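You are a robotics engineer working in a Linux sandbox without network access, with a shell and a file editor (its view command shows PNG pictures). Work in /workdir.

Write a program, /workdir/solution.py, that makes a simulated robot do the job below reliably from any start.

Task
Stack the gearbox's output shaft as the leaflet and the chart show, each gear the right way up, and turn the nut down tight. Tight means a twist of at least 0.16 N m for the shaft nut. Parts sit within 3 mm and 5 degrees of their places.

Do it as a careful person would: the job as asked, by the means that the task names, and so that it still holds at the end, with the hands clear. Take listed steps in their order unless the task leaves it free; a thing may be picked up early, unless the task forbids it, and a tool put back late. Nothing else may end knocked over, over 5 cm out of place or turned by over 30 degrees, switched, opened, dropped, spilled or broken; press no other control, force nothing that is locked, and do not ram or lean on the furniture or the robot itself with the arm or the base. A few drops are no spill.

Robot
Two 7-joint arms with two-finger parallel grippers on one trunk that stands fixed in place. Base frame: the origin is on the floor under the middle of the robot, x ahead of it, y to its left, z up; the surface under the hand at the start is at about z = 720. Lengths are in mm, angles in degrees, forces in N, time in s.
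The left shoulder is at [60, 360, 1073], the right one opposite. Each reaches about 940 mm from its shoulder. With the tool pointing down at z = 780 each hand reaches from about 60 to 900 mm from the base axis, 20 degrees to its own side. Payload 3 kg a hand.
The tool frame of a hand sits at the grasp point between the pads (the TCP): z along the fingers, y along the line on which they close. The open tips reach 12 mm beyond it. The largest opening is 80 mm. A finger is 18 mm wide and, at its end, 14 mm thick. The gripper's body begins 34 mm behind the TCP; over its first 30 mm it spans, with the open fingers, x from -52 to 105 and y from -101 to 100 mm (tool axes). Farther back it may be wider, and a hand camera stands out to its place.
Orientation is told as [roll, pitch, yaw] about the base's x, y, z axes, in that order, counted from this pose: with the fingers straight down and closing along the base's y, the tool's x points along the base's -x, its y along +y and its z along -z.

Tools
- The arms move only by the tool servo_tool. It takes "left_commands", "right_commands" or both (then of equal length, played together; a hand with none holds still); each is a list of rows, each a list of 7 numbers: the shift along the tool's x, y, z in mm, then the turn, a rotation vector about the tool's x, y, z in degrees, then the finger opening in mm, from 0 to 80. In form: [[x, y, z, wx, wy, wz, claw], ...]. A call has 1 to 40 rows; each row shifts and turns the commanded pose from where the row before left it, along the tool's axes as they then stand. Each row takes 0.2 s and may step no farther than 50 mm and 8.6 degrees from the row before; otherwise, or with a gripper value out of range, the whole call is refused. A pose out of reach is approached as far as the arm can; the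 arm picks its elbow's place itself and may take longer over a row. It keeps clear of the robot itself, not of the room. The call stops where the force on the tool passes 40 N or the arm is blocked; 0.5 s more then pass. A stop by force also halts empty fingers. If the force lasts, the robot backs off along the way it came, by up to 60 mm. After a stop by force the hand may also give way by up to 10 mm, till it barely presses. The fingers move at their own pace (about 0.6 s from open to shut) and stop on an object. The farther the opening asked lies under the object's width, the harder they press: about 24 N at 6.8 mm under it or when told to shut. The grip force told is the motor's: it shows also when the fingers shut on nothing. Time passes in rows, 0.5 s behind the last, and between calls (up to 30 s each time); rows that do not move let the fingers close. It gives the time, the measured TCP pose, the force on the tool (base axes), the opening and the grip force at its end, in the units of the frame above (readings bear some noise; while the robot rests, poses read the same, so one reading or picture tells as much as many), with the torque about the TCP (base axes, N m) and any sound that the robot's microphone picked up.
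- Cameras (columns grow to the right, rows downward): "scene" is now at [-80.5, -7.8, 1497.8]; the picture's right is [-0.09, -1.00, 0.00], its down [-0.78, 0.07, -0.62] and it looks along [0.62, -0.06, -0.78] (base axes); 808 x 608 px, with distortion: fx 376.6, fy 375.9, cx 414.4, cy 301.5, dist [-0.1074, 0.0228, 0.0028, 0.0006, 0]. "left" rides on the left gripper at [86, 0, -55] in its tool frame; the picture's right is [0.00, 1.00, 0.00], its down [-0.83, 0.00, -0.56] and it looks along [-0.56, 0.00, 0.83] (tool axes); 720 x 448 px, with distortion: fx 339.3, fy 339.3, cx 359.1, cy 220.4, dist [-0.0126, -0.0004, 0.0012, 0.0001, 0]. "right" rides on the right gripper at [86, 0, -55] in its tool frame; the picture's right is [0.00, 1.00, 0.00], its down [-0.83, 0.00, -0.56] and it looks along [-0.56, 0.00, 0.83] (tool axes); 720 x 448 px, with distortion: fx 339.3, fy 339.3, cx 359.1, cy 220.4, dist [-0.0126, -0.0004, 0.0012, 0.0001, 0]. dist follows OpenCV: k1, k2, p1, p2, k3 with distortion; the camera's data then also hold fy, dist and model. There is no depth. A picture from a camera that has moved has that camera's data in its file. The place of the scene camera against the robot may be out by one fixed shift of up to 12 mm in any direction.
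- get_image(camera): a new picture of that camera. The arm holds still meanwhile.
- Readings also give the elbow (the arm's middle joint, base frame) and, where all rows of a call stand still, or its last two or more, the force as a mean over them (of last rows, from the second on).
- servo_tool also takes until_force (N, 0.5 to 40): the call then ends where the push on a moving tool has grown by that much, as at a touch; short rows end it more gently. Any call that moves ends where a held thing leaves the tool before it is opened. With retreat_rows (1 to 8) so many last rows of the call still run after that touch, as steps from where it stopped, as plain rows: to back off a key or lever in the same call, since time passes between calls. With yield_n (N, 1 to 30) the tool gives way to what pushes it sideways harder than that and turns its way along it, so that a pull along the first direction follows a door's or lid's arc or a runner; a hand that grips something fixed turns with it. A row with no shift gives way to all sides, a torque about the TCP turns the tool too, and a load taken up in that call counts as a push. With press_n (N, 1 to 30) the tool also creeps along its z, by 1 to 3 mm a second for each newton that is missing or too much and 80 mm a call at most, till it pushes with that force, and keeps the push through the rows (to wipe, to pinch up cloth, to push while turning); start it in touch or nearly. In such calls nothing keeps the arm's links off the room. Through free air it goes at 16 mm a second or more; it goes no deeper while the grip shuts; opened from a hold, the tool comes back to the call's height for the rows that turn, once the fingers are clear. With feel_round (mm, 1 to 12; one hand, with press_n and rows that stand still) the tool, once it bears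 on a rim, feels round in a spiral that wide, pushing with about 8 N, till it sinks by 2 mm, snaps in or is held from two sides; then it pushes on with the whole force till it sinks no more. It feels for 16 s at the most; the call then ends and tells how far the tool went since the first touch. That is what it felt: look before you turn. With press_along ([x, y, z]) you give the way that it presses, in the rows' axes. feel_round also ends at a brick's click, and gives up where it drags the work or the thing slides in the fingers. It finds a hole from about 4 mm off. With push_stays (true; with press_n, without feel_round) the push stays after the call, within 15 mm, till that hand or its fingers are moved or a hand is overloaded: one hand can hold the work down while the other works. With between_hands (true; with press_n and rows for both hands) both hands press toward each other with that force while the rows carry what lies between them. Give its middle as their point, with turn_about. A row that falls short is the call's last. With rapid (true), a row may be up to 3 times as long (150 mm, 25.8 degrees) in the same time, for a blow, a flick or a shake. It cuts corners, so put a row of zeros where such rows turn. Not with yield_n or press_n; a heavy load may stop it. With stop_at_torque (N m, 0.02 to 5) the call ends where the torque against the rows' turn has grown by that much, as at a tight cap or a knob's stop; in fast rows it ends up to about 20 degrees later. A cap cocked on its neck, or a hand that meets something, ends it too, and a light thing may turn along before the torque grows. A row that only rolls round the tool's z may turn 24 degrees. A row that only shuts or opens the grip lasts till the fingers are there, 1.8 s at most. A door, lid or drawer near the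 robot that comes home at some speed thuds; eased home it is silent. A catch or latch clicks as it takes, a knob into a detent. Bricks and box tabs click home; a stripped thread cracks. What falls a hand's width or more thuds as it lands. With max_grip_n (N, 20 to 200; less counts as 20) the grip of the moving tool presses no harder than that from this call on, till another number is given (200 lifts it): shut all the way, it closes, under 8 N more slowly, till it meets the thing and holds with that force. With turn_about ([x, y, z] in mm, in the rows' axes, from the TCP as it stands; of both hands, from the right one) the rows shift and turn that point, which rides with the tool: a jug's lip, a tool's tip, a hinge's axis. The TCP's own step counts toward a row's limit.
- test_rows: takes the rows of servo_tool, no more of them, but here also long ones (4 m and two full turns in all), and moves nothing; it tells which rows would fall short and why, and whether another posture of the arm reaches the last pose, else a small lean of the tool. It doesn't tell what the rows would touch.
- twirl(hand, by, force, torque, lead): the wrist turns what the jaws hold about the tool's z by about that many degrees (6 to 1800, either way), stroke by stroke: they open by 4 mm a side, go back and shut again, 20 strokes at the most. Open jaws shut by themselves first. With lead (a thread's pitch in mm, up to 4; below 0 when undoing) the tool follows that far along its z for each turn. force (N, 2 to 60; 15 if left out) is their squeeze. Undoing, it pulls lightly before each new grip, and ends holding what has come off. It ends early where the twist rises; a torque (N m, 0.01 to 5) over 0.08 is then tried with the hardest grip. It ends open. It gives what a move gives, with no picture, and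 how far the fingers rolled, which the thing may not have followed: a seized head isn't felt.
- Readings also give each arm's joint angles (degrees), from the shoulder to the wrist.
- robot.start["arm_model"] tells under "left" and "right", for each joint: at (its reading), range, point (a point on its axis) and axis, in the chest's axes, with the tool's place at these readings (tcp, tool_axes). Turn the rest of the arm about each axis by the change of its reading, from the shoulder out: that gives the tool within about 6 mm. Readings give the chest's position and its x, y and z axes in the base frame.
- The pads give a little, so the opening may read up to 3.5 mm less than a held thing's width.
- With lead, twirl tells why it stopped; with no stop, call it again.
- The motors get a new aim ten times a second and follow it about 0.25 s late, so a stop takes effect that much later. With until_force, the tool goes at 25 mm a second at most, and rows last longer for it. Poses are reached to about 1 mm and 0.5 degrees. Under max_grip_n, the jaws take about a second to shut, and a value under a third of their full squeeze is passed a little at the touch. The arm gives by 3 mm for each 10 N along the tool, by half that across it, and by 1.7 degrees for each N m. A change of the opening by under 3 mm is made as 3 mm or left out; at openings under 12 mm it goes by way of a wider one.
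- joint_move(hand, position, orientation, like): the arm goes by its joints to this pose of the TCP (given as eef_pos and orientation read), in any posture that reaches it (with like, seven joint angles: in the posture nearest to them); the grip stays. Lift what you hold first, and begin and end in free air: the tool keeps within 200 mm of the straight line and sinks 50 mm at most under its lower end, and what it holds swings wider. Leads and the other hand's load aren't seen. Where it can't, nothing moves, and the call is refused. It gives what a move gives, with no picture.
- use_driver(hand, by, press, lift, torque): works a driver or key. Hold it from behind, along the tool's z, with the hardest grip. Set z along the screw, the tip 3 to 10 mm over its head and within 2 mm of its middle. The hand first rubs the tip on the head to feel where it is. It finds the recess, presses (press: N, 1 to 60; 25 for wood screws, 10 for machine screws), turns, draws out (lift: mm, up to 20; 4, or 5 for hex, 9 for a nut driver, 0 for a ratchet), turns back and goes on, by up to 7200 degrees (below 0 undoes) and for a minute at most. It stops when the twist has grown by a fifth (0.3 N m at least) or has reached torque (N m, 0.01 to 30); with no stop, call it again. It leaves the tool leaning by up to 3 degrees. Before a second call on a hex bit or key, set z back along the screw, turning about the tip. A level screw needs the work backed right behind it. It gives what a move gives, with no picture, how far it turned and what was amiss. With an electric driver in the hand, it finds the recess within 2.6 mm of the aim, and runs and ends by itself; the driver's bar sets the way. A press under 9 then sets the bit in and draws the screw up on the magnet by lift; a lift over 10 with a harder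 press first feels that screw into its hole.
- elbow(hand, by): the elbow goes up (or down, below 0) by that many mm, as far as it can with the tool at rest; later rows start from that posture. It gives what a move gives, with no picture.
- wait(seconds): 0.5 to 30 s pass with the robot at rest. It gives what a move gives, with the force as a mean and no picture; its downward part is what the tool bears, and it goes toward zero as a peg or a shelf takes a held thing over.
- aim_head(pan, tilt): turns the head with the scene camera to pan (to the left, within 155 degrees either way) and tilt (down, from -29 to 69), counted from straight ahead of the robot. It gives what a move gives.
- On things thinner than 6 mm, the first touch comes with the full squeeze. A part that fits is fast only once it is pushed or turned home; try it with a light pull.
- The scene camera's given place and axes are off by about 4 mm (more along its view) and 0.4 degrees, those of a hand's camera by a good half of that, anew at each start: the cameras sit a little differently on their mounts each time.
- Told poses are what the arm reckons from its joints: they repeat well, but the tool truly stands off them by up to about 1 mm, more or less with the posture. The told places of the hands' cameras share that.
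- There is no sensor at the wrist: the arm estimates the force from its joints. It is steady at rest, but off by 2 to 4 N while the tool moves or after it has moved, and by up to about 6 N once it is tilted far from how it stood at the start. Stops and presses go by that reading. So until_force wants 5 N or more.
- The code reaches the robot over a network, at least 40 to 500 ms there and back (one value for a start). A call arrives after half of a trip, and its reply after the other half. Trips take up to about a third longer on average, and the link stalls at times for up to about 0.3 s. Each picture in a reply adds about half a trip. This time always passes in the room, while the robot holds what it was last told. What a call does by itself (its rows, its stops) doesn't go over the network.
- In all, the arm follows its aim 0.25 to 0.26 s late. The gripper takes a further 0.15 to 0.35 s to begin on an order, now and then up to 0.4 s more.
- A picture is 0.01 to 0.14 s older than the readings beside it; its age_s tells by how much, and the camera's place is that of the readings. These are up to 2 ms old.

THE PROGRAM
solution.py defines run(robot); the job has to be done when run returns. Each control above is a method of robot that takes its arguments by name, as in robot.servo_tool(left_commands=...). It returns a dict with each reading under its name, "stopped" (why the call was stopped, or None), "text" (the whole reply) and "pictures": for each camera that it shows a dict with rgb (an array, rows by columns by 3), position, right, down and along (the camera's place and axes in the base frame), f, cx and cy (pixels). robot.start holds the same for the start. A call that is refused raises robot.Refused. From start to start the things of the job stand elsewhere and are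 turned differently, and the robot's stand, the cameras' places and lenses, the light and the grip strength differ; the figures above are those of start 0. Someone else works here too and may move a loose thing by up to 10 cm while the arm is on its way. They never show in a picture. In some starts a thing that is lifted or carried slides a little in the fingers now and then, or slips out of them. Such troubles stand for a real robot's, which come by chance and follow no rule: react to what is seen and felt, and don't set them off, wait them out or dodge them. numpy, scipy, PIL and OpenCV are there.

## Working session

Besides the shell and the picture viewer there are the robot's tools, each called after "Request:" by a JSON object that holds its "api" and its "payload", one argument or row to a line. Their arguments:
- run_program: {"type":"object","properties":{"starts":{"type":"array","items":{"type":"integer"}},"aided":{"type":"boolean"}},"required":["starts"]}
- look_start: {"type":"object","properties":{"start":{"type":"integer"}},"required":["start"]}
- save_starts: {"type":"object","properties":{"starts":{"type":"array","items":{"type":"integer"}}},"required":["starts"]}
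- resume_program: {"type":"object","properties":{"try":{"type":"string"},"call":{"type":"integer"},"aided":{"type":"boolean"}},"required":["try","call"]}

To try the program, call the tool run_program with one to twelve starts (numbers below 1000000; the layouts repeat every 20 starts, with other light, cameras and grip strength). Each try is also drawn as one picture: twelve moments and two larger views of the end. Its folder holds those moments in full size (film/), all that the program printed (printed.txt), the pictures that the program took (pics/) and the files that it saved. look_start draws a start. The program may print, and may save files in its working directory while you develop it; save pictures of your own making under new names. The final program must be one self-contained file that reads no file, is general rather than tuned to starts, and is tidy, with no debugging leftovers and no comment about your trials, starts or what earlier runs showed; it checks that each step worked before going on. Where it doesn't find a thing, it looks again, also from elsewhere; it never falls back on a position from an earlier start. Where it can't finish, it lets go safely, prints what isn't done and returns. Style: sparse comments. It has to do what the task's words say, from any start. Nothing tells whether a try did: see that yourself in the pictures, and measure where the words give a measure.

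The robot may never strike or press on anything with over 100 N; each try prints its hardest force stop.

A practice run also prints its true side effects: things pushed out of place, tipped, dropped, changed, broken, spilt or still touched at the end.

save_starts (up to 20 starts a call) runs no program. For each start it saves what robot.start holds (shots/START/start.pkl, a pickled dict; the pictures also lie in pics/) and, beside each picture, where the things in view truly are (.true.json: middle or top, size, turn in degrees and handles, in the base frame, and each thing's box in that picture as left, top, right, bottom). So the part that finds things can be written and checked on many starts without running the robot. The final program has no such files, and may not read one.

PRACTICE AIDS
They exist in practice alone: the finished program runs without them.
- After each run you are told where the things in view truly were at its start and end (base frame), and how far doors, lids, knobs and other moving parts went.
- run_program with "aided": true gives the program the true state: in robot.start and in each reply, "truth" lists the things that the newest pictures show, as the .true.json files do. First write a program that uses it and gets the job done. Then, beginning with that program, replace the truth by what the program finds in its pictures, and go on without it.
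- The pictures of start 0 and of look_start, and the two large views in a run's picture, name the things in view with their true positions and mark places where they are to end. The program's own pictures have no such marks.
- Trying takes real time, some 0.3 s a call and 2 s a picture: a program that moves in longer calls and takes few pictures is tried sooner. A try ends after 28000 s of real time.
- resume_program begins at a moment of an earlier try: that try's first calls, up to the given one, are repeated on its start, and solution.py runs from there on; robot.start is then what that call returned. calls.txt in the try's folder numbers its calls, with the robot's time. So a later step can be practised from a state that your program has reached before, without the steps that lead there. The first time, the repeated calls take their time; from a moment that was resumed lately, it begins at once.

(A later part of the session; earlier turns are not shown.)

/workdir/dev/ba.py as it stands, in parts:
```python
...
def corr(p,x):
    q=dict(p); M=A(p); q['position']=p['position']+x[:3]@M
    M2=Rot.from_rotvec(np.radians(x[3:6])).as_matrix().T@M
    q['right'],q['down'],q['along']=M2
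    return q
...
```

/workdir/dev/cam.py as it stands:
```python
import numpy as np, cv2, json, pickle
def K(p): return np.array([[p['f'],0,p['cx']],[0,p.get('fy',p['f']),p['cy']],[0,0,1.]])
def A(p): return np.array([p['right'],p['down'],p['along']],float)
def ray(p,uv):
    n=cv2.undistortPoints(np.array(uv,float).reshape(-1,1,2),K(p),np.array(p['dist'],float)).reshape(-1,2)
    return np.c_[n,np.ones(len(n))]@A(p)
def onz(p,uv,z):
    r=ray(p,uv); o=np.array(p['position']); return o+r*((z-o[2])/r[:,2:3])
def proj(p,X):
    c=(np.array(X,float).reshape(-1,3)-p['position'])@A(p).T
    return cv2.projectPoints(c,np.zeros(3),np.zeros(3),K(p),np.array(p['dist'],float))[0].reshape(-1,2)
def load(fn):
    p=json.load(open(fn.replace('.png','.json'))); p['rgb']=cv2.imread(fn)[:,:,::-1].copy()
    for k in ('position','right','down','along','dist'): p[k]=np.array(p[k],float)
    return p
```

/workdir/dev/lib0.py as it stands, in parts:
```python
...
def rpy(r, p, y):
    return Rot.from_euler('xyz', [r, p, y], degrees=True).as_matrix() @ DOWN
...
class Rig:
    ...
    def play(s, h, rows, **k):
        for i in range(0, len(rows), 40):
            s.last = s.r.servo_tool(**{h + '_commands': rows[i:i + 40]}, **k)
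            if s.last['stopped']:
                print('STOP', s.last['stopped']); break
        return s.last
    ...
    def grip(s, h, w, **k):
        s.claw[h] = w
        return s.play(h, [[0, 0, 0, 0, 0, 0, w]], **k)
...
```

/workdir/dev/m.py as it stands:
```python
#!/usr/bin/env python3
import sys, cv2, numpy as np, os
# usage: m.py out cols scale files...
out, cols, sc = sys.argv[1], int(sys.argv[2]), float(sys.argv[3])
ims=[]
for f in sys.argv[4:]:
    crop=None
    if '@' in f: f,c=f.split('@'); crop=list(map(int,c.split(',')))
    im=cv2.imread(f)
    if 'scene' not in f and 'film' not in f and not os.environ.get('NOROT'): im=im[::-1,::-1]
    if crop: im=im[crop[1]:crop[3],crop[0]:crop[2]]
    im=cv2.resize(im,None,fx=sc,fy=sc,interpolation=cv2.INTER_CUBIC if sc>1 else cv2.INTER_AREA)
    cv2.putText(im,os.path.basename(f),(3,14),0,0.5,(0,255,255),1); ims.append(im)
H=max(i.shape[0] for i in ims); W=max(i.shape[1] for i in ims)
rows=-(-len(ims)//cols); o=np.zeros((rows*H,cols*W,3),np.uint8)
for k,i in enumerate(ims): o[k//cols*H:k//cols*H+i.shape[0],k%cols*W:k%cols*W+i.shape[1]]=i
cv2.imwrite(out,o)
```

```bash
cd /workdir; cut -c1-400 runs/004_start0/printed.txt | sed 's/ q \[.*//' | head -120
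```

```text
   settle [-0.2 -0.2 -1.2] 0.1
   settle [-0.3 -0.6  0. ] 0.2
bearing t 13.0 left [391.2, 71.6, 735.1] [0.0, 0.0, 90.3] F [-0.8, -0.4, 0.8] M [0.01, -0.03, -0.14] open 75.9 0.1
bearing shut t 14.8 left [391.2, 71.7, 735.0] [-0.1, 0.1, 90.3] F [-0.5, 0.0, 0.7] M [-0.07, -0.07, -0.14] open 61.6 24.5
   settle [-0.1 -0.6  0.1] 0.37
   settle [ 0.2 -0.6 -0.8] 0.17
bearing t 24.3 left [391.3, 70.8, 734.7] [0.1, -0.1, -0.1] F [-0.5, -0.8, -0.1] M [0.24, -0.12, -0.02] open 75.6 0.1
bearing shut t 25.6 left [391.1, 70.6, 734.7] [0.2, -0.1, -0.1] F [-0.2, -1.2, -0.6] M [0.22, -0.18, -0.01] open 61.6 24.0
jm t 30.6 left [545.4, -0.3, 1019.7] [0.0, 0.1, -0.1] F [-0.4, 0.1, -3.2] M [-0.06, 0.05, 0.0] open 61.6 23.8
   settle [-0.8 -0.5  0. ] 0.2
   settle [ 0.2  0.1 -0.1] 0.3
   settle [0.5 0.1 0.2] 0.1
   settle [-0.4  0.2 -0.2] 0.1
down t 39.8 left [545.1, 0.1, 902.2] [0.1, 0.4, 0.0] F [-0.7, 0.3, -1.9] M [-0.2, 0.02, -0.08] open 61.6 24.2
[]
[('large ball bearing', [545.0, 0.0, 840.0], 1)]
   settle [-0.3  0.2 -0.3] 0.1
   settle [ 0.2  0.4 -1. ] 0.0
washer t 59.9 right [690.9, -266.1, 745.8] [0.0, 0.0, 18.0] F [-0.1, -0.9, 0.3] M [0.23, -0.31, 0.08] open 66.1 0.1
washer shut t 61.8 right [690.7, -266.2, 745.4] [0.1, 0.3, 17.6] F [-1.1, -0.6, 0.4] M [0.18, -0.44, 0.17] open 50.8 23.8
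   settle [ 0.3  0.6 -0.9] 0.45
   settle [-0.2 -0.3  0.2] 0.25
washer t 71.1 right [690.8, -266.7, 739.5] [0.1, -0.3, 108.1] F [0.2, -0.9, -1.3] M [0.04, -0.16, -0.13] open 65.8 0.0
washer shut t 73.0 right [690.8, -266.5, 739.2] [0.1, -0.2, 108.1] F [0.0, -1.1, -1.3] M [0.08, -0.21, -0.14] open 50.8 23.9
jm t 80.4 right [544.7, 1.1, 1020.2] [-0.1, 0.0, 0.2] F [0.5, -0.7, 0.5] M [-0.04, -0.09, 0.0] open 50.4 23.1
   settle [ 0.3 -0.5  0.8] 0.36
   settle [0.4 0.6 0.1] 0.36
   settle [-0.7 -0.4  0.5] 0.3
   settle [-0.3  0.3 -1.1] 0.46
down t 89.7 right [544.1, 0.9, 902.3] [-0.1, 0.0, -0.2] F [-0.2, -1.5, -1.3] M [0.1, -0.21, 0.08] open 50.4 23.4
[]
[('large ball bearing', [545.0, 0.0, 840.0], 1), ('thrust washer', [546.0, 0.0, 850.0], 1)]
   settle [ 0.1 -0.1 -1.2] 0.32
   settle [ 0.  -0.1  0.4] 0.5
needle t 104.6 right [446.2, -93.0, 747.7] [0.2, 0.2, -19.9] F [-0.9, -0.9, 0.4] M [0.03, -0.17, 0.11] open 49.3 0.0
needle shut t 106.5 right [446.1, -93.0, 747.6] [0.2, 0.2, -20.0] F [-1.1, -0.9, 0.4] M [0.02, -0.18, 0.1] open 35.3 24.5
   settle [-0.2  0.5 -0.4] 0.22
   settle [-0.1  0.   0. ] 0.55
needle t 115.3 right [446.2, -93.4, 748.3] [-0.2, 0.0, 59.6] F [-0.1, -1.1, 0.0] M [-0.12, -0.08, -0.06] open 50.4 0.1
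needle shut t 116.6 right [446.2, -93.3, 748.3] [-0.2, 0.0, 59.6] F [-0.2, -1.0, 0.0] M [-0.13, -0.09, -0.06] open 35.0 23.7
jm t 121.9 right [544.5, 1.2, 1019.9] [0.3, -0.1, -0.1] F [-0.5, -1.6, 0.0] M [0.17, -0.23, -0.1] open 35.0 23.7
   settle [0.7 0.5 0.9] 0.32
   settle [-0.6  0.7  0.2] 0.22
   settle [ 0.5 -0.2  0.5] 0.22
   settle [ 0.3 -0.3 -0.1] 0.74
down t 131.1 right [545.0, 1.2, 903.3] [-0.3, 0.0, -0.1] F [0.1, -0.7, -0.7] M [-0.03, -0.2, -0.13] open 35.0 24.0
[]
[('large ball bearing', [545.0, 0.0, 840.0], 1), ('thrust washer', [545.0, 0.0, 850.0], 1), ('needle bearing', [547.0, 1.0, 867.0], 1)]
   settle [-0.2  0.  -0.8] 0.0
   settle [-0.1  0.2 -0.7] 0.0
gear1 t 147.8 right [536.3, -305.2, 753.7] [0.0, 0.0, 90.0] F [0.0, -0.5, 1.1] M [-0.11, -0.17, 0.03] open 64.0 0.0
gear1 shut t 149.6 right [536.1, -305.2, 753.6] [-0.1, 0.0, 90.0] F [-1.7, -0.7, 1.2] M [-0.09, -0.34, 0.01] open 49.3 23.5
   settle [ 0.   0.7 -1.5] 0.41
   settle [0.  0.  0.6] 0.41
gear1 t 158.6 right [536.1, -305.0, 753.4] [0.2, -0.3, 0.2] F [-0.4, -0.3, 0.1] M [-0.03, -0.3, -0.04] open 64.4 0.0
gear1 shut t 160.4 right [536.0, -305.2, 753.9] [0.0, -0.2, -0.2] F [-2.0, -0.2, 0.2] M [0.37, -0.37, 0.12] open 49.3 24.3
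jm t 166.7 right [544.7, 0.6, 1020.0] [-0.1, 0.0, 0.1] F [-0.7, 0.5, -7.3] M [-0.12, -0.34, 0.12] open 49.3 23.9
   settle [ 0.1 -0.3 -0.5] 0.14
   settle [ 0.   0.  -0.2] 0.57
   settle [ 0.   0.1 -0.1] 0.17
down t 174.1 right [544.4, 0.9, 903.1] [-0.1, 0.1, 0.1] F [-0.3, -0.7, -6.4] M [0.12, -0.2, 0.04] open 49.3 24.6
[]
[('large ball bearing', [545.0, 0.0, 836.0], 2), ('thrust washer', [545.0, 0.0, 846.0], 2), ('needle bearing', [546.0, 0.0, 863.0], 2), ('first gear', [546.0, 1.0, 863.0], 2)]
   settle [-0.1  0.6  0. ] 0.22
   settle [-0.5 -0.4 -0.2] 0.2
ring t 193.8 left [697.6, 224.3, 746.5] [-0.2, -0.5, 10.3] F [-1.7, -1.2, 0.6] M [0.23, -0.19, -0.1] open 72.4 0.1
ring shut t 195.6 left [696.5, 224.4, 746.6] [-0.1, -0.1, 10.3] F [-1.6, -0.8, 0.2] M [0.21, -0.21, -0.14] open 58.1 24.3
   settle [ 0.9  1.1 -0.3] 0.46
   settle [-0.7  0.   0.5] 0.41
ring t 204.9 left [696.5, 224.8, 740.7] [-0.3, -0.2, -79.6] F [-1.3, -1.4, -0.3] M [0.06, -0.15, -0.11] open 73.1 0.2
ring shut t 206.8 left [696.5, 224.7, 740.5] [-0.3, -0.2, -79.7] F [-1.4, -1.4, -0.3] M [0.06, -0.15, -0.11] open 58.1 24.2
jm t 212.7 left [546.0, 0.0, 1020.1] [0.0, 0.0, 0.0] F [-0.4, -0.8, -0.1] M [0.17, -0.03, -0.11] open 58.1 23.8
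   settle [-0.2  0.2 -0.6] 0.1
   settle [-0.7 -1.1  0.3] 0.0
   settle [ 0.7  0.3 -0.3] 0.0
   settle [-0.4  0.  -0.4] 0.1
down t 221.9 left [545.0, 0.2, 902.0] [0.0, 0.0, 0.0] F [-1.1, -0.5, 0.4] M [0.04, -0.1, -0.08] open 58.1 24.2
[]
[('large ball bearing', [545.0, 0.0, 836.0], 2), ('thrust washer', [545.0, 0.0, 846.0], 2), ('needle bearing', [546.0, 0.0, 863.0], 2), ('first gear', [546.0, 1.0, 863.0], 2), ('brass synchro ring', [546.0, 1.0, 873.0], 2)]
   settle [-0.3 -0.1 -0.5] 0.17
   settle [-0.3 -0.1 -0.5] 0.17
hub t 240.9 left [605.2, 114.2, 734.7] [-0.1, 0.5, -160.4] F [-2.1, -1.4, 0.2] M [0.16, -0.3, -0.06] open 70.0 0.0
hub shut t 242.7 left [604.6, 114.4, 734.2] [-0.1, 0.3, -160.3] F [-2.3, -0.1, 0.3] M [0.07, -0.28, -0.04] open 55.3 24.1
   settle [ 0.1  0.  -1.3] 0.3
   settle [-0.2  0.2  0.2] 0.51
hub t 252.0 left [604.9, 114.4, 734.6] [-0.2, -0.3, -79.8] F [-1.3, -0.2, 0.6] M [0.05, -0.18, -0.15] open 70.3 0.1
hub shut t 253.8 left [604.8, 114.4, 734.7] [-0.1, -0.3, -79.8] F [-0.7, -0.4, 0.4] M [0.05, -0.13, -0.15] open 55.6 23.9
jm t 259.6 left [545.2, 0.0, 1020.1] [-0.2, 0.1, -0.3] F [-0.3, -0.2, -1.1] M [-0.06, -0.01, -0.2] open 55.6 24.1
   settle [-0.1 -0.5 -0.8] 0.55
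   settle [-0.2  0.5  0.5] 0.46
   settle [0.  0.7 0. ] 0.25
   settle [ 0.8 -0.3 -0.3] 0.41
down t 268.9 left [545.8, 0.2, 903.0] [-0.4, -0.2, 0.2] F [-1.7, -1.7, -1.4] M [0.12, -0.16, -0.17] open 55.6 24.2
[]
[('large ball bearing', [545.0, 0.0, 836.0], 2), ('thrust washer', [545.0, 0.0, 846.0], 2), ('needle bearing', [546.0, 0.0, 863.0], 2), ('first gear', [546.0, 1.0, 862.0], 2), ('brass synchro ring', [546.0, 1.0, 873.0], 2), ('synchro hub', [546.0, 1.0, 885.0], 2)]
   settle [-0.5 -0.2 -0.9] 0.33
   settle [ 0.3  0.4 -0.1] 0.22
sleeve t 289.4 right [541.5, -439.2, 733.8] [0.1, -0.2, 90.0] F [0.6, -0.7, 0.2] M [-0.13, -0.16, 0.06] open 80.1 0.0
sleeve shut t 291.2 right [542.1, -439.3, 733.7] [0.1, -0.2, 90.0] F [-0.4, -1.0, 0.6] M [-0.13, -0.27, 0.15] open 70.0 24.1
   settle [ 0.5  0.  -0.7] 0.37
   settle [-0.3 -0.4 -0.7] 0.25
sleeve t 301.1 right [542.2, -439.5, 733.0] [0.1, -0.1, 0.1] F [-1.0, -1.6, -0.5] M [0.14, -0.09, 0.01] open 80.1 0.0
sleeve shut t 302.9 right [542.2, -439.7, 733.1] [0.1, -0.1, 0.2] F [-0.6, -1.3, 0.3] M [0.17, -0.18, -0.06] open 70.0 24.4
jm t 308.5 right [544.3, 1.8, 1019.6] [0.0, 0.1, 0.2] F [-0.8, -2.0, -0.8] M [0.24, -0.22, -0.03] open 70.0 24.4
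   settle [-0.4  0.   0.4] 0.22
   settle [-0.2  0.   0.3] 0.22
   settle [1. 0. 0.] 0.32
   settle [0.  0.2 0.1] 0.41
down t 317.7 right [545.5, 2.0, 903.6] [-0.1, -0.2, 0.1] F [-1.1, -1.0, -1.5] M [-0.09, -0.3, -0.13] open 70.0 24.0
[]
[('large ball bearing', [545.0, 0.0, 836.0], 2), ('thrust washer', [545.0, 0.0, 846.0], 2), ('needle bearing', [546.0, 0.0, 862.0], 2), ('first gear', [546.0, 1.0, 862.0], 2), ('brass synchro ring', [546.0, 1.0, 872.0], 2), ('synchro hub', [544.0, 0.0, 885.0], 2), ('shift sleeve', [544.0, 0.0, 884.0], 2)]
```

```bash
cd /workdir; cat > dev/topng.py <<'EOF'
import pickle,cv2,glob,sys
for f in glob.glob(sys.argv[1]+'/*.pkl'):
    p=pickle.load(open(f,'rb'))[0]; cv2.imwrite(f.replace('.pkl','.png'),p['rgb'][:,:,::-1])
EOF
P=runs/004_start0; python3 dev/topng.py $P;  dev/m.py v/a.png 4 1.1 $P/bearing_{pre,shut,hover,down,after,side}.png@140,0,580,448 $P/gear1_{hover,side}.png@140,0,580,448 $P/{needle,ring,washer}_hover.png@140,0,580,448 $P/sleeve_side.png@140,0,580,448
```

```text
(no output)
```

View /workdir/v/a.png

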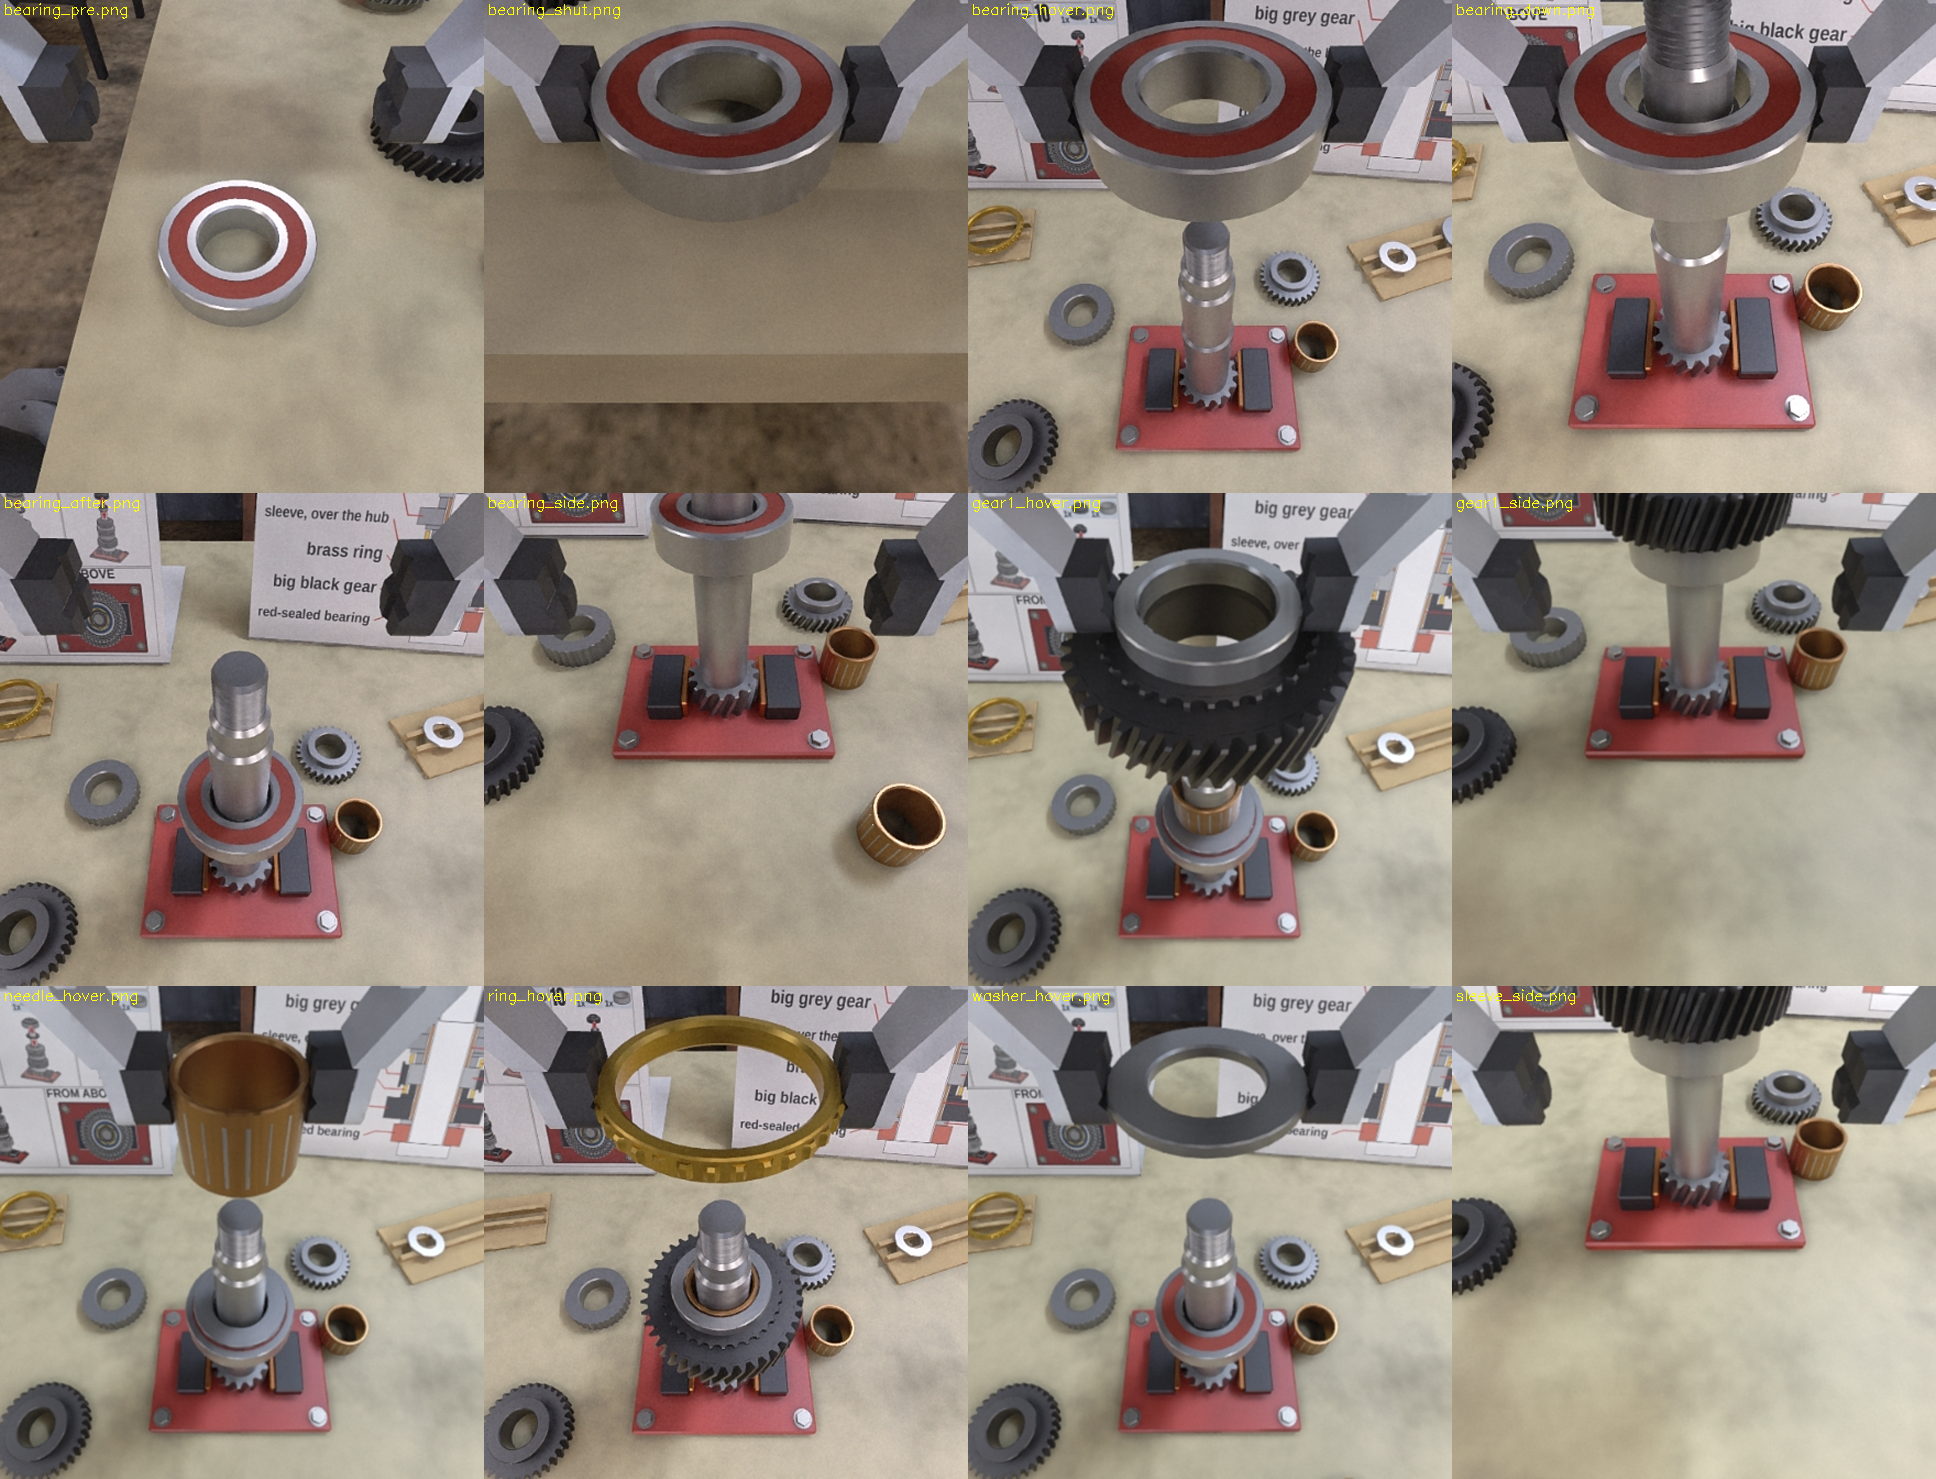

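```bash
cd /workdir; sed -n 15,32p runs/004_start0/calls.txt | tr '\n' ';'; cat > dev/e4.py <<'EOF'
def extra(o): return [l for l in o['text'].split('\n') if not l.startswith(('left', 'right', 'chest', 'head', 'time'))]
def near(g): return [(t['name'], t['centre'], t['tilt'], t['yaw']) for t in g.last['truth'] if np.hypot(t['centre'][0] - 545, t['centre'][1]) < 60]
def run(robot):
    g = Rig(robot); h = 'left'
    def st(tag): print(tag, g.last['time'], g.last[h + '_eef_pos'], g.last[h + '_orientation'], g.last[h + '_force'])
    st('start')
    for i in range(3): g.play(h, [[0, 0, 0, 0, 0, 0, 0]]); st('zero')
    for i in range(3): g.last = robot.wait(seconds=1); st('wait')
    for s in (0.1, -0.1, -0.3, 0.3):
        for i in range(6): g.play(h, [[0, s, 0, 0, 0, 0, 0]]); st(f'y{s}')
    for i in range(3):
        g.play(h, [[0, 0, -10, 0, 0, 0, 0]]); st('up')
        g.play(h, [[0, 0, 10, 0, 0, 0, 0]]); st('down')
    for i in range(3):
        g.play(h, [[0, 0, -10, 0, 0, 0, 0]] + [[0, 0, 1, 0, 0, 0, 0]] * 10+ [[0]*7]*3); st('updown slow')
    o = g.grip(h, 80); print(extra(o), near(g))
    g.last = robot.wait(seconds=1); print(near(g))
EOF
cat dev/lib0.py dev/e4.py > solution.py
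```

```text
15 24.3 s servo_tool;16 25.6 s servo_tool;17 25.8 s get_image;18 28.4 s servo_tool;19 30.6 s joint_move;20 31.6 s servo_tool;21 31.8 s get_image;22 36.1 s servo_tool;23 37.0 s servo_tool;24 38.0 s servo_tool;25 38.9 s servo_tool;26 39.8 s servo_tool;27 40.0 s get_image;28 41.5 s servo_tool;29 42.6 s servo_tool;30 42.8 s get_image;31 44.9 s servo_tool;32 45.1 s get_image;
```

Request:
{"api": "resume_program", "payload": {
  "try": "004_start0",
  "call": 22,
  "aided": true
}}

```text
start 0: the program ran to its end; ended at 85 s after 41 calls; force stops 0; side effects: none; picture: runs/005_start0/film.png
truly, at the start (base frame, mm): large ball bearing middle [391.0, 72.0, 728.0], turned -147.0 degrees; thrust washer middle [691.0, -267.0, 735.0], turned -72.0 degrees; needle bearing middle [446.0, -93.0, 734.0], turned 102.0 degrees; first gear middle [536.0, -305.0, 734.0], turned -171.0 degrees; brass synchro ring middle [697.0, 224.0, 737.0], turned -80.0 degrees; synchro hub middle [605.0, 115.0, 728.0], turned 155.0 degrees; shift sleeve middle [542.0, -439.0, 730.0], turned 165.0 degrees; brass synchro ring middle [681.0, 317.0, 737.0], turned -80.0 degrees; needle bearing middle [572.0, -88.0, 734.0], turned -71.0 degrees; second gear middle [507.0, 319.0, 734.0], turned -106.0 degrees; thrust washer middle [666.0, 406.0, 735.0], turned -80.0 degrees; third gear middle [496.0, 150.0, 731.0], turned -14.0 degrees; spacer ring middle [702.0, -361.0, 726.0], turned 92.0 degrees; fourth gear middle [645.0, -78.0, 730.0], turned -106.0 degrees; small ball bearing middle [373.0, -357.0, 727.0], turned 100.0 degrees; nut washer middle [664.0, -186.0, 734.0], turned -72.0 degrees
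truly, at the end (base frame, mm): large ball bearing middle [546.0, 1.0, 849.0], turned -148.0 degrees; thrust washer middle [691.0, -267.0, 735.0], turned -72.0 degrees; needle bearing middle [446.0, -93.0, 734.0], turned 102.0 degrees; first gear middle [536.0, -305.0, 734.0], turned -171.0 degrees; brass synchro ring middle [697.0, 224.0, 737.0], turned -80.0 degrees; synchro hub middle [605.0, 115.0, 728.0], turned 155.0 degrees; shift sleeve middle [542.0, -439.0, 730.0], turned 165.0 degrees; brass synchro ring middle [681.0, 317.0, 737.0], turned -80.0 degrees; needle bearing middle [572.0, -88.0, 734.0], turned -71.0 degrees; second gear middle [507.0, 319.0, 734.0], turned -106.0 degrees; thrust washer middle [666.0, 406.0, 735.0], turned -80.0 degrees; third gear middle [496.0, 150.0, 731.0], turned -14.0 degrees; spacer ring middle [702.0, -361.0, 726.0], turned 92.0 degrees; fourth gear middle [645.0, -78.0, 730.0], turned -106.0 degrees; small ball bearing middle [373.0, -357.0, 727.0], turned 100.0 degrees; nut washer middle [664.0, -186.0, 734.0], turned -72.0 degrees
 40.6 [546.3, 0.9, 902.8] [0.0, -0.2, 0.0] [-1.4, 0.3, -2.3]
wait 42.3 [546.3, 0.9, 902.8] [0.0, -0.2, 0.0] [-1.3, 0.3, -2.4]
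wait 44.0 [546.3, 0.9, 902.8] [0.0, -0.2, 0.0] [-1.3, 0.3, -2.3]
y0.1 45.0 [546.3, 0.9, 902.8] [0.0, -0.2, 0.0] [-1.3, 0.3, -2.3]
y0.1 45.9 [546.4, 0.9, 902.8] [0.0, -0.2, 0.0] [-1.3, 0.4, -2.3]
y0.1 46.8 [546.3, 0.9, 902.8] [0.0, -0.2, 0.0] [-1.3, 0.4, -2.3]
y0.1 47.7 [546.3, 0.9, 902.8] [0.0, -0.2, 0.0] [-1.4, 0.4, -2.4]
y0.1 48.6 [546.3, 0.9, 902.8] [0.0, -0.2, 0.0] [-1.3, 0.3, -2.3]
y0.1 49.6 [546.3, 0.9, 902.8] [0.0, -0.2, 0.0] [-1.3, 0.2, -2.4]
y-0.1 50.5 [546.3, 0.9, 902.8] [0.0, -0.2, 0.0] [-1.2, 0.4, -2.3]
y-0.1 51.4 [546.3, 0.9, 902.8] [0.0, -0.2, 0.0] [-1.3, 0.2, -2.4]
y-0.1 52.3 [546.3, 0.9, 902.8] [0.0, -0.2, 0.0] [-1.3, 0.3, -2.3]
y-0.1 53.2 [546.3, 0.9, 902.8] [0.0, -0.2, 0.0] [-1.3, 0.2, -2.4]
y-0.1 54.2 [546.3, 0.9, 902.8] [0.0, -0.2, 0.0] [-1.3, 0.3, -2.3]
y-0.1 55.1 [546.3, 0.9, 902.8] [0.0, -0.2, 0.0] [-1.3, 0.2, -2.4]
y-0.3 56.0 [546.3, 0.9, 902.8] [0.0, -0.2, 0.0] [-1.3, 0.3, -2.3]
y-0.3 56.9 [546.0, -0.3, 902.0] [0.0, -0.2, 0.0] [-1.0, 0.8, -2.0]
y-0.3 57.9 [546.1, -0.3, 902.4] [0.0, -0.2, 0.0] [-1.0, 0.8, -2.0]
y-0.3 58.8 [546.1, -0.2, 902.3] [0.0, -0.2, 0.0] [-1.1, 0.8, -2.1]
y-0.3 59.7 [546.0, -1.4, 902.9] [0.0, -0.2, 0.0] [-1.3, 0.5, -2.2]
y-0.3 60.6 [546.1, -1.3, 902.9] [0.0, -0.2, 0.0] [-1.3, 0.5, -2.3]
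y0.3 61.6 [546.1, -1.3, 902.9] [0.0, -0.2, 0.0] [-1.4, 0.5, -2.3]
y0.3 62.5 [546.1, -1.3, 902.9] [0.0, -0.2, 0.0] [-1.4, 0.5, -2.3]
y0.3 63.4 [546.4, -0.2, 903.2] [0.0, -0.2, 0.0] [-2.0, 0.1, -2.1]
y0.3 64.3 [546.2, -0.0, 902.4] [0.0, -0.2, 0.0] [-1.7, 0.3, -2.0]
y0.3 65.2 [546.2, -0.0, 902.5] [0.0, -0.2, 0.0] [-1.7, 0.3, -2.0]
y0.3 66.2 [546.4, 0.9, 903.0] [0.0, -0.2, 0.0] [-1.2, 0.2, -2.1]
up 67.1 [546.1, 1.0, 912.6] [0.0, -0.1, -0.1] [0.1, 0.6, -1.7]
down 68.0 [546.5, 1.0, 903.4] [0.0, -0.2, 0.0] [-0.5, -0.5, -1.5]
up 68.9 [545.9, 1.1, 912.0] [0.0, -0.1, -0.1] [-0.3, 0.3, -1.8]
down 69.8 [546.2, 0.9, 903.2] [0.0, -0.2, 0.0] [-2.2, -1.9, -1.9]
up 70.7 [545.9, 1.2, 912.4] [0.0, -0.1, -0.1] [-0.5, -0.9, -2.4]
down 71.7 [546.2, 0.9, 903.0] [0.0, -0.2, 0.0] [-1.3, -1.2, -2.9]
updown slow 75.2 [546.3, 0.8, 902.4] [0.0, -0.2, 0.0] [-1.2, -0.7, -2.4]
updown slow 78.7 [546.4, 1.0, 902.8] [0.0, -0.2, 0.0] [-0.8, 0.1, -2.4]
updown slow 82.2 [546.1, 0.7, 902.8] [0.0, -0.2, 0.0] [-1.7, -0.4, -3.1]
[] [('large ball bearing', [546.0, 1.0, 849.0], 10, -148.0)]
[('large ball bearing', [546.0, 1.0, 849.0], 10, -148.0)]
```

```bash
cd /workdir/dev; python3 -c "
from ba import *
from lib0 import rpy
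X={'right':np.array([-0.71,-1.13,-1.08,-0.3,-0.14,0.17]),'left':np.array([-2.7,1.36,1.4,0.07,-0.11,0.02])}
ims=[]
for nm,h,top in (('bearing','left',736),('washer','right',737),('needle','right',749),('gear1','right',749),('ring','left',740),('hub','left',736),('sleeve','right',740)):
    p,l,t=pickle.load(open(f'../runs/004_start0/{nm}_shut.pkl','rb')); dz=l[h+'_eef_pos'][2]-top-(0.5 if h=='left' else 0)
    p,l,t=pickle.load(open(f'../runs/004_start0/{nm}_hover.pkl','rb')); q=corr(p,X[h])
    o=np.array(l[h+'_eef_pos']); R=rpy(*l[h+'_orientation']); print((p['position']-o)@R, (A(p)@R).round(4)[2])
    us=np.arange(-40,40,0.125); U,V=np.meshgrid(us,us)
    uv=proj(q,o+V.reshape(-1,1)*R[:,0]-U.reshape(-1,1)*R[:,1]+dz*R[:,2]).reshape(*U.shape,2).astype(np.float32)
    im=cv2.remap(p['rgb'][:,:,::-1].copy(),uv[...,0],uv[...,1],cv2.INTER_CUBIC)
    im=(255*(im/255)**0.7).astype(np.uint8)
    for r in (15,20,25,30,35):
        for a in range(0,360,15): cv2.circle(im,(int(round(320+8*r*np.cos(np.radians(a)))),int(round(320+8*r*np.sin(np.radians(a))))),1,(0,255,0),-1)
    ims.append(im)
cv2.imwrite('../v/a.png',np.vstack([np.hstack(ims[:3]),np.hstack([ims[3],ims[5],ims[6]])]))
"
```

```text
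[ 84.91203356   1.5        -53.99672728] [-0.5623 -0.001   0.8269]
[ 85.70963671   0.80633353 -53.95116312] [-0.562  -0.0013  0.8272]
[ 85.60666894   0.61307251 -53.55195959] [-0.5617 -0.0022  0.8274]
[ 85.89829837   0.95480034 -54.50174945] [-5.628e-01 -6.000e-04  8.267e-01]
[ 85.2   1.2 -54.9] [-0.5621 -0.001   0.827 ]
[ 85.4          1.18796567 -54.99453371] [-0.5628 -0.0018  0.8266]
[ 85.8091563    0.35021974 -53.84984717] [-0.5613 -0.0016  0.8276]
```

View /workdir/v/a.png

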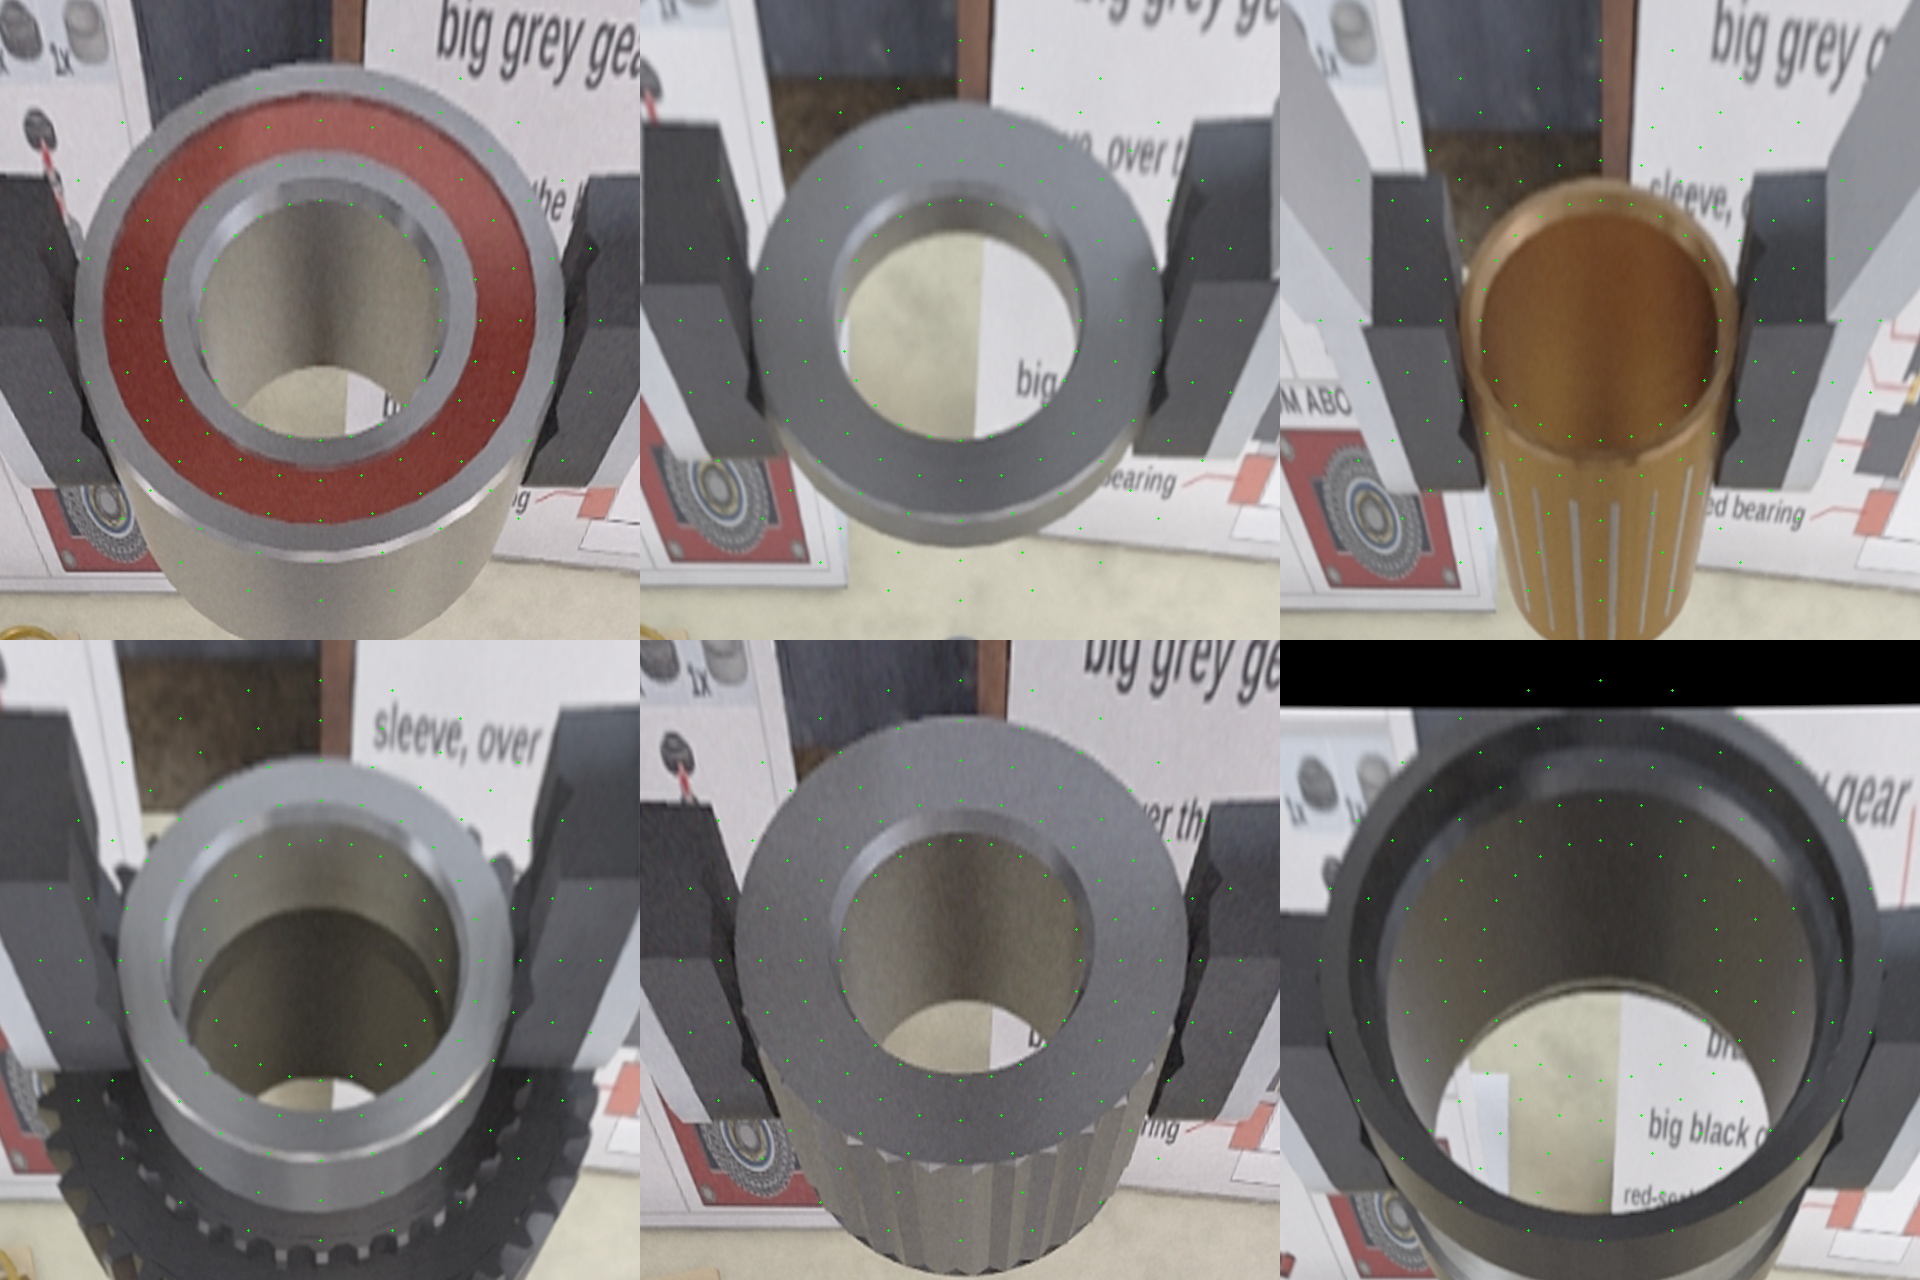

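```bash
cd /workdir/dev; cat > kin0.py <<'EOF'
class Kin:
    def __init__(s, m, chest=(0, 0, 1073.)):
        s.at = np.array(m['at']); s.lim = np.array(m['range'], float)
        s.pt = np.array(m['point']) + chest; s.ax = np.array(m['axis']); s.ax /= np.linalg.norm(s.ax, axis=1)[:, None]
        s.tcp = np.array(m['tcp']) + chest; s.R0 = Rot.from_matrix(np.array(m['tool_axes']).T).as_matrix()
        s.K = np.array([np.cross(np.eye(3), a) for a in s.ax])
    def fk(s, q):
        q = np.atleast_2d(q); n = len(q); a = np.radians(q - s.at)
        R = np.tile(np.eye(3), (n, 1, 1)); t = np.zeros((n, 3)); P = []; Ax = []
        for i in range(7):
            P.append(R @ s.pt[i] + t); Ax.append(R @ s.ax[i])
            R = R @ (np.eye(3) + np.sin(a[:, i, None, None]) * s.K[i] + (1 - np.cos(a[:, i, None, None])) * (s.K[i] @ s.K[i]))
            t = P[-1] - R @ s.pt[i]
        return R @ s.tcp + t, R @ s.R0, np.stack(P, 1), np.stack(Ax, 1)
    def ik(s, p, R, q, it=60, margin=4):
        q = np.atleast_2d(q).astype(float).copy()
        for _ in range(it):
            t, Q, P, Ax = s.fk(q)
            e = np.c_[(p - t) / 300, Rot.from_matrix(R @ Q.transpose(0, 2, 1)).as_rotvec()]
            J = np.concatenate([np.cross(Ax, t[:, None] - P) / 300, Ax], 2).transpose(0, 2, 1)
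            d = (J.transpose(0, 2, 1) @ np.linalg.solve(J @ J.transpose(0, 2, 1) + 1e-3 * np.eye(6), e[..., None]))[..., 0]
            d /= np.maximum(1, abs(d).max(1, keepdims=True) / 0.35)
            q = np.clip(q + np.degrees(d), s.lim[:, 0] + margin, s.lim[:, 1] - margin)
        return q, np.linalg.norm(e, axis=1) < 2e-3, np.linalg.svd(J, compute_uv=False)[:, -1]
    def balls(s, q):
        t, R, P, Ax = s.fk(q); W = P[:, 5]; z = R[:, :, 2]
        x6 = t - W; x6 -= (x6 * z).sum(1)[:, None] * z; x6 /= np.linalg.norm(x6, axis=1)[:, None]
        side = np.cross(x6, z); up = Ax[:, 4] * np.sign(((P[:, 3] - W) * Ax[:, 4]).sum(1))[:, None]
        C = [W, W + 80 * side, W + 85 * side + 80 * up, W + 60 * side + 160 * up, W + 220 * up, W + 300 * up, P[:, 3], W + 85 * x6 - 35 * z, W + 85 * x6 + 15 * z]
        return np.stack(C, 1), np.array([60, 56, 42, 52, 62, 62, 85, 54, 52.])
EOF
cat > t1.py <<'EOF'
exec(open('lib0.py').read()+open('kin0.py').read())
from cam import *
for h in ('right','left'):
  for i in range(12):
    p,l,t=pickle.load(open(f'../runs/003_start0/cal_{h}_{i}.pkl','rb'))
    o=np.array(l[h+'_eef_pos']); R=rpy(*l[h+'_orientation']); print(h,i,((p['position']-o)@R).round(2),(p['position']-o-R@[86,0,-55]).round(2),(A(p)@R).round(4)[2])
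SS=[]
for s in range(20):
    d=pickle.load(open(f'../shots/{s}/start.pkl','rb')); p=d['pictures']['scene']
    X,Y=np.meshgrid(np.arange(250,800,2.),np.arange(-300,400,2.),indexing='ij')
    uv=proj(p,np.c_[X.ravel(),Y.ravel(),np.full(X.size,728)]).reshape(*X.shape,2).astype(np.float32)
    im=cv2.remap(p['rgb'],uv[...,0],uv[...,1],cv2.INTER_LINEAR).astype(np.float32)
    red=((im[...,0]>1.6*im[...,1])&(im[...,2]>0.7*im[...,1])).astype(np.float32)
    sc=cv2.boxFilter(red,-1,(66,50)); sc=cv2.GaussianBlur(sc,(0,0),3); k=np.unravel_index(sc.argmax(),sc.shape); S=np.array([X[k],Y[k]]); SS.append(S)
    t=json.load(open(f'../shots/{s}/pics/000_scene.true.json'))['things']
    print(s,S,[(x['name'][:8],tuple(int(v) for v in x['centre'][:2]-S)) for x in t if np.linalg.norm(x['centre'][:2]-S)<135], d['pictures']['left']['cx'],d['pictures']['left']['dist'][0])
np.save('shafts.npy',SS)
EOF
python3 t1.py
```

```text
right 0 [ 85.6    0.99 -54.4 ] [ 0.4  1.  -0.6] [-5.625e-01 -6.000e-04  8.269e-01]
right 1 [ 86.     0.89 -54.1 ] [ 0.   0.9 -0.9] [-0.5624 -0.0012  0.8269]
right 2 [ 85.8    0.87 -54.21] [ 0.2   0.86 -0.8 ] [-5.632e-01  2.000e-04  8.263e-01]
right 3 [ 86.     0.89 -54.4 ] [ 0.   0.9 -0.6] [-5.624e-01 -8.000e-04  8.268e-01]
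right 4 [ 85.8    0.55 -54.4 ] [ 0.2   0.55 -0.6 ] [-5.630e-01 -1.000e-04  8.265e-01]
right 5 [ 85.91   1.05 -54.2 ] [-0.68  0.8  -0.8 ] [-0.5619 -0.0013  0.8272]
right 6 [ 85.39   0.59 -54.25] [-0.6   0.6  -0.75] [-5.605e-01  2.000e-04  8.281e-01]
right 7 [ 85.8    0.95 -54.45] [-0.95  0.2  -0.55] [-0.5609 -0.      0.8279]
right 8 [ 85.8    0.88 -54.3 ] [ 0.77  0.47 -0.7 ] [-5.632e-01  2.000e-04  8.263e-01]
right 9 [ 85.58   0.66 -54.06] [ 0.65 -0.42 -0.95] [-0.5638  0.0011  0.8258]
right 10 [ 85.6    0.86 -54.4 ] [ 0.85 -0.4  -0.6 ] [-5.637e-01  8.000e-04  8.260e-01]
right 11 [ 85.71   0.91 -54.6 ] [ 0.29  0.91 -0.4 ] [-0.5627 -0.0009  0.8267]
left 0 [ 85.6   0.9 -54.7] [ 0.4  0.9 -0.3] [-0.5629 -0.0013  0.8265]
left 1 [ 85.6   1.  -54.9] [ 0.4  1.  -0.1] [-0.5629 -0.0014  0.8266]
left 2 [ 85.5    1.3  -54.95] [ 0.5   1.3  -0.05] [-0.563  -0.001   0.8265]
left 3 [ 85.4    1.   -54.55] [ 0.6   1.   -0.45] [-0.563  -0.0015  0.8265]
left 4 [ 85.5    1.5  -54.55] [ 0.5   1.5  -0.45] [-0.5629 -0.0015  0.8266]
left 5 [ 85.16   1.25 -54.85] [-0.29  1.48 -0.15] [-0.5614 -0.0017  0.8276]
left 6 [ 85.1    0.76 -54.3 ] [-0.75  0.9  -0.7 ] [-5.605e-01  3.000e-04  8.281e-01]
left 7 [ 85.4    0.96 -54.45] [-0.95  0.6  -0.55] [-5.616e-01  7.000e-04  8.274e-01]
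left 8 [ 85.46   1.25 -54.6 ] [ 1.26  0.51 -0.4 ] [-5.634e-01 -3.000e-04  8.262e-01]
left 9 [ 85.5    1.01 -54.55] [ 1.01 -0.5  -0.45] [-0.5641  0.0014  0.8257]
left 10 [ 85.41   1.   -54.85] [ 1.   -0.6  -0.15] [-0.5627  0.001   0.8267]
left 11 [ 85.41   1.1  -54.75] [ 0.59  1.11 -0.25] [-0.5629 -0.0009  0.8266]
0 [552.   0.] [('synchro ', (53, 115)), ('needle b', (20, -88)), ('fourth g', (93, -78))] 359.1 -0.0126
1 [492. 146.] [('large ba', (-107, -42)), ('needle b', (-65, 81)), ('nut wash', (39, -115))] 359.1 -0.0126
2 [596.  56.] [('needle b', (87, 56))] 359.1 -0.0126
3 [560. -52.] [('synchro ', (75, -40)), ('spacer r', (-5, -90))] 359.1 -0.0126
4 [586.  14.] [('needle b', (-118, -47)), ('synchro ', (115, -11)), ('third ge', (-21, 122)), ('fourth g', (-35, -112))] 359.1 -0.0126
5 [436. -58.] [('third ge', (-63, 117)), ('spacer r', (66, -114)), ('fourth g', (-44, -99))] 359.1 -0.0126
6 [550.  44.] [('synchro ', (-118, -50))] 359.1 -0.0126
7 [656.  58.] [] 359.1 -0.0126
8 [598.   8.] [('synchro ', (-130, 36))] 359.1 -0.0126
9 [608.   8.] [('needle b', (115, 55)), ('synchro ', (-104, 62)), ('third ge', (-12, 96))] 359.1 -0.0126
10 [642.  -4.] [('third ge', (88, 46)), ('spacer r', (105, -61)), ('fourth g', (-4, -117))] 359.1 -0.0126
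11 [484. 150.] [('fourth g', (-74, -81)), ('small ba', (-88, 30))] 359.1 -0.0126
12 [596. -44.] [('needle b', (-115, -3)), ('spacer r', (35, -128)), ('fourth g', (87, -46))] 359.1 -0.0126
13 [596.  92.] [('large ba', (91, -15)), ('nut wash', (67, -103))] 359.1 -0.0126
14 [490.  56.] [('needle b', (-88, 72)), ('synchro ', (-84, -58)), ('third ge', (103, 66)), ('fourth g', (41, -115))] 359.1 -0.0126
15 [498. -50.] [('spacer r', (-106, -34))] 359.1 -0.0126
16 [548. 106.] [('synchro ', (121, -14)), ('spacer r', (-65, -111)), ('fourth g', (69, -104))] 359.1 -0.0126
17 [592. 156.] [('synchro ', (87, -65)), ('spacer r', (-73, 19))] 359.1 -0.0126
18 [636. -12.] [('large ba', (-74, 54)), ('fourth g', (-76, -37)), ('small ba', (15, -133))] 359.1 -0.0126
19 [538.  10.] [('needle b', (-107, 46)), ('third ge', (97, 60)), ('fourth g', (38, -113)), ('small ba', (-103, -79))] 359.1 -0.0126
```

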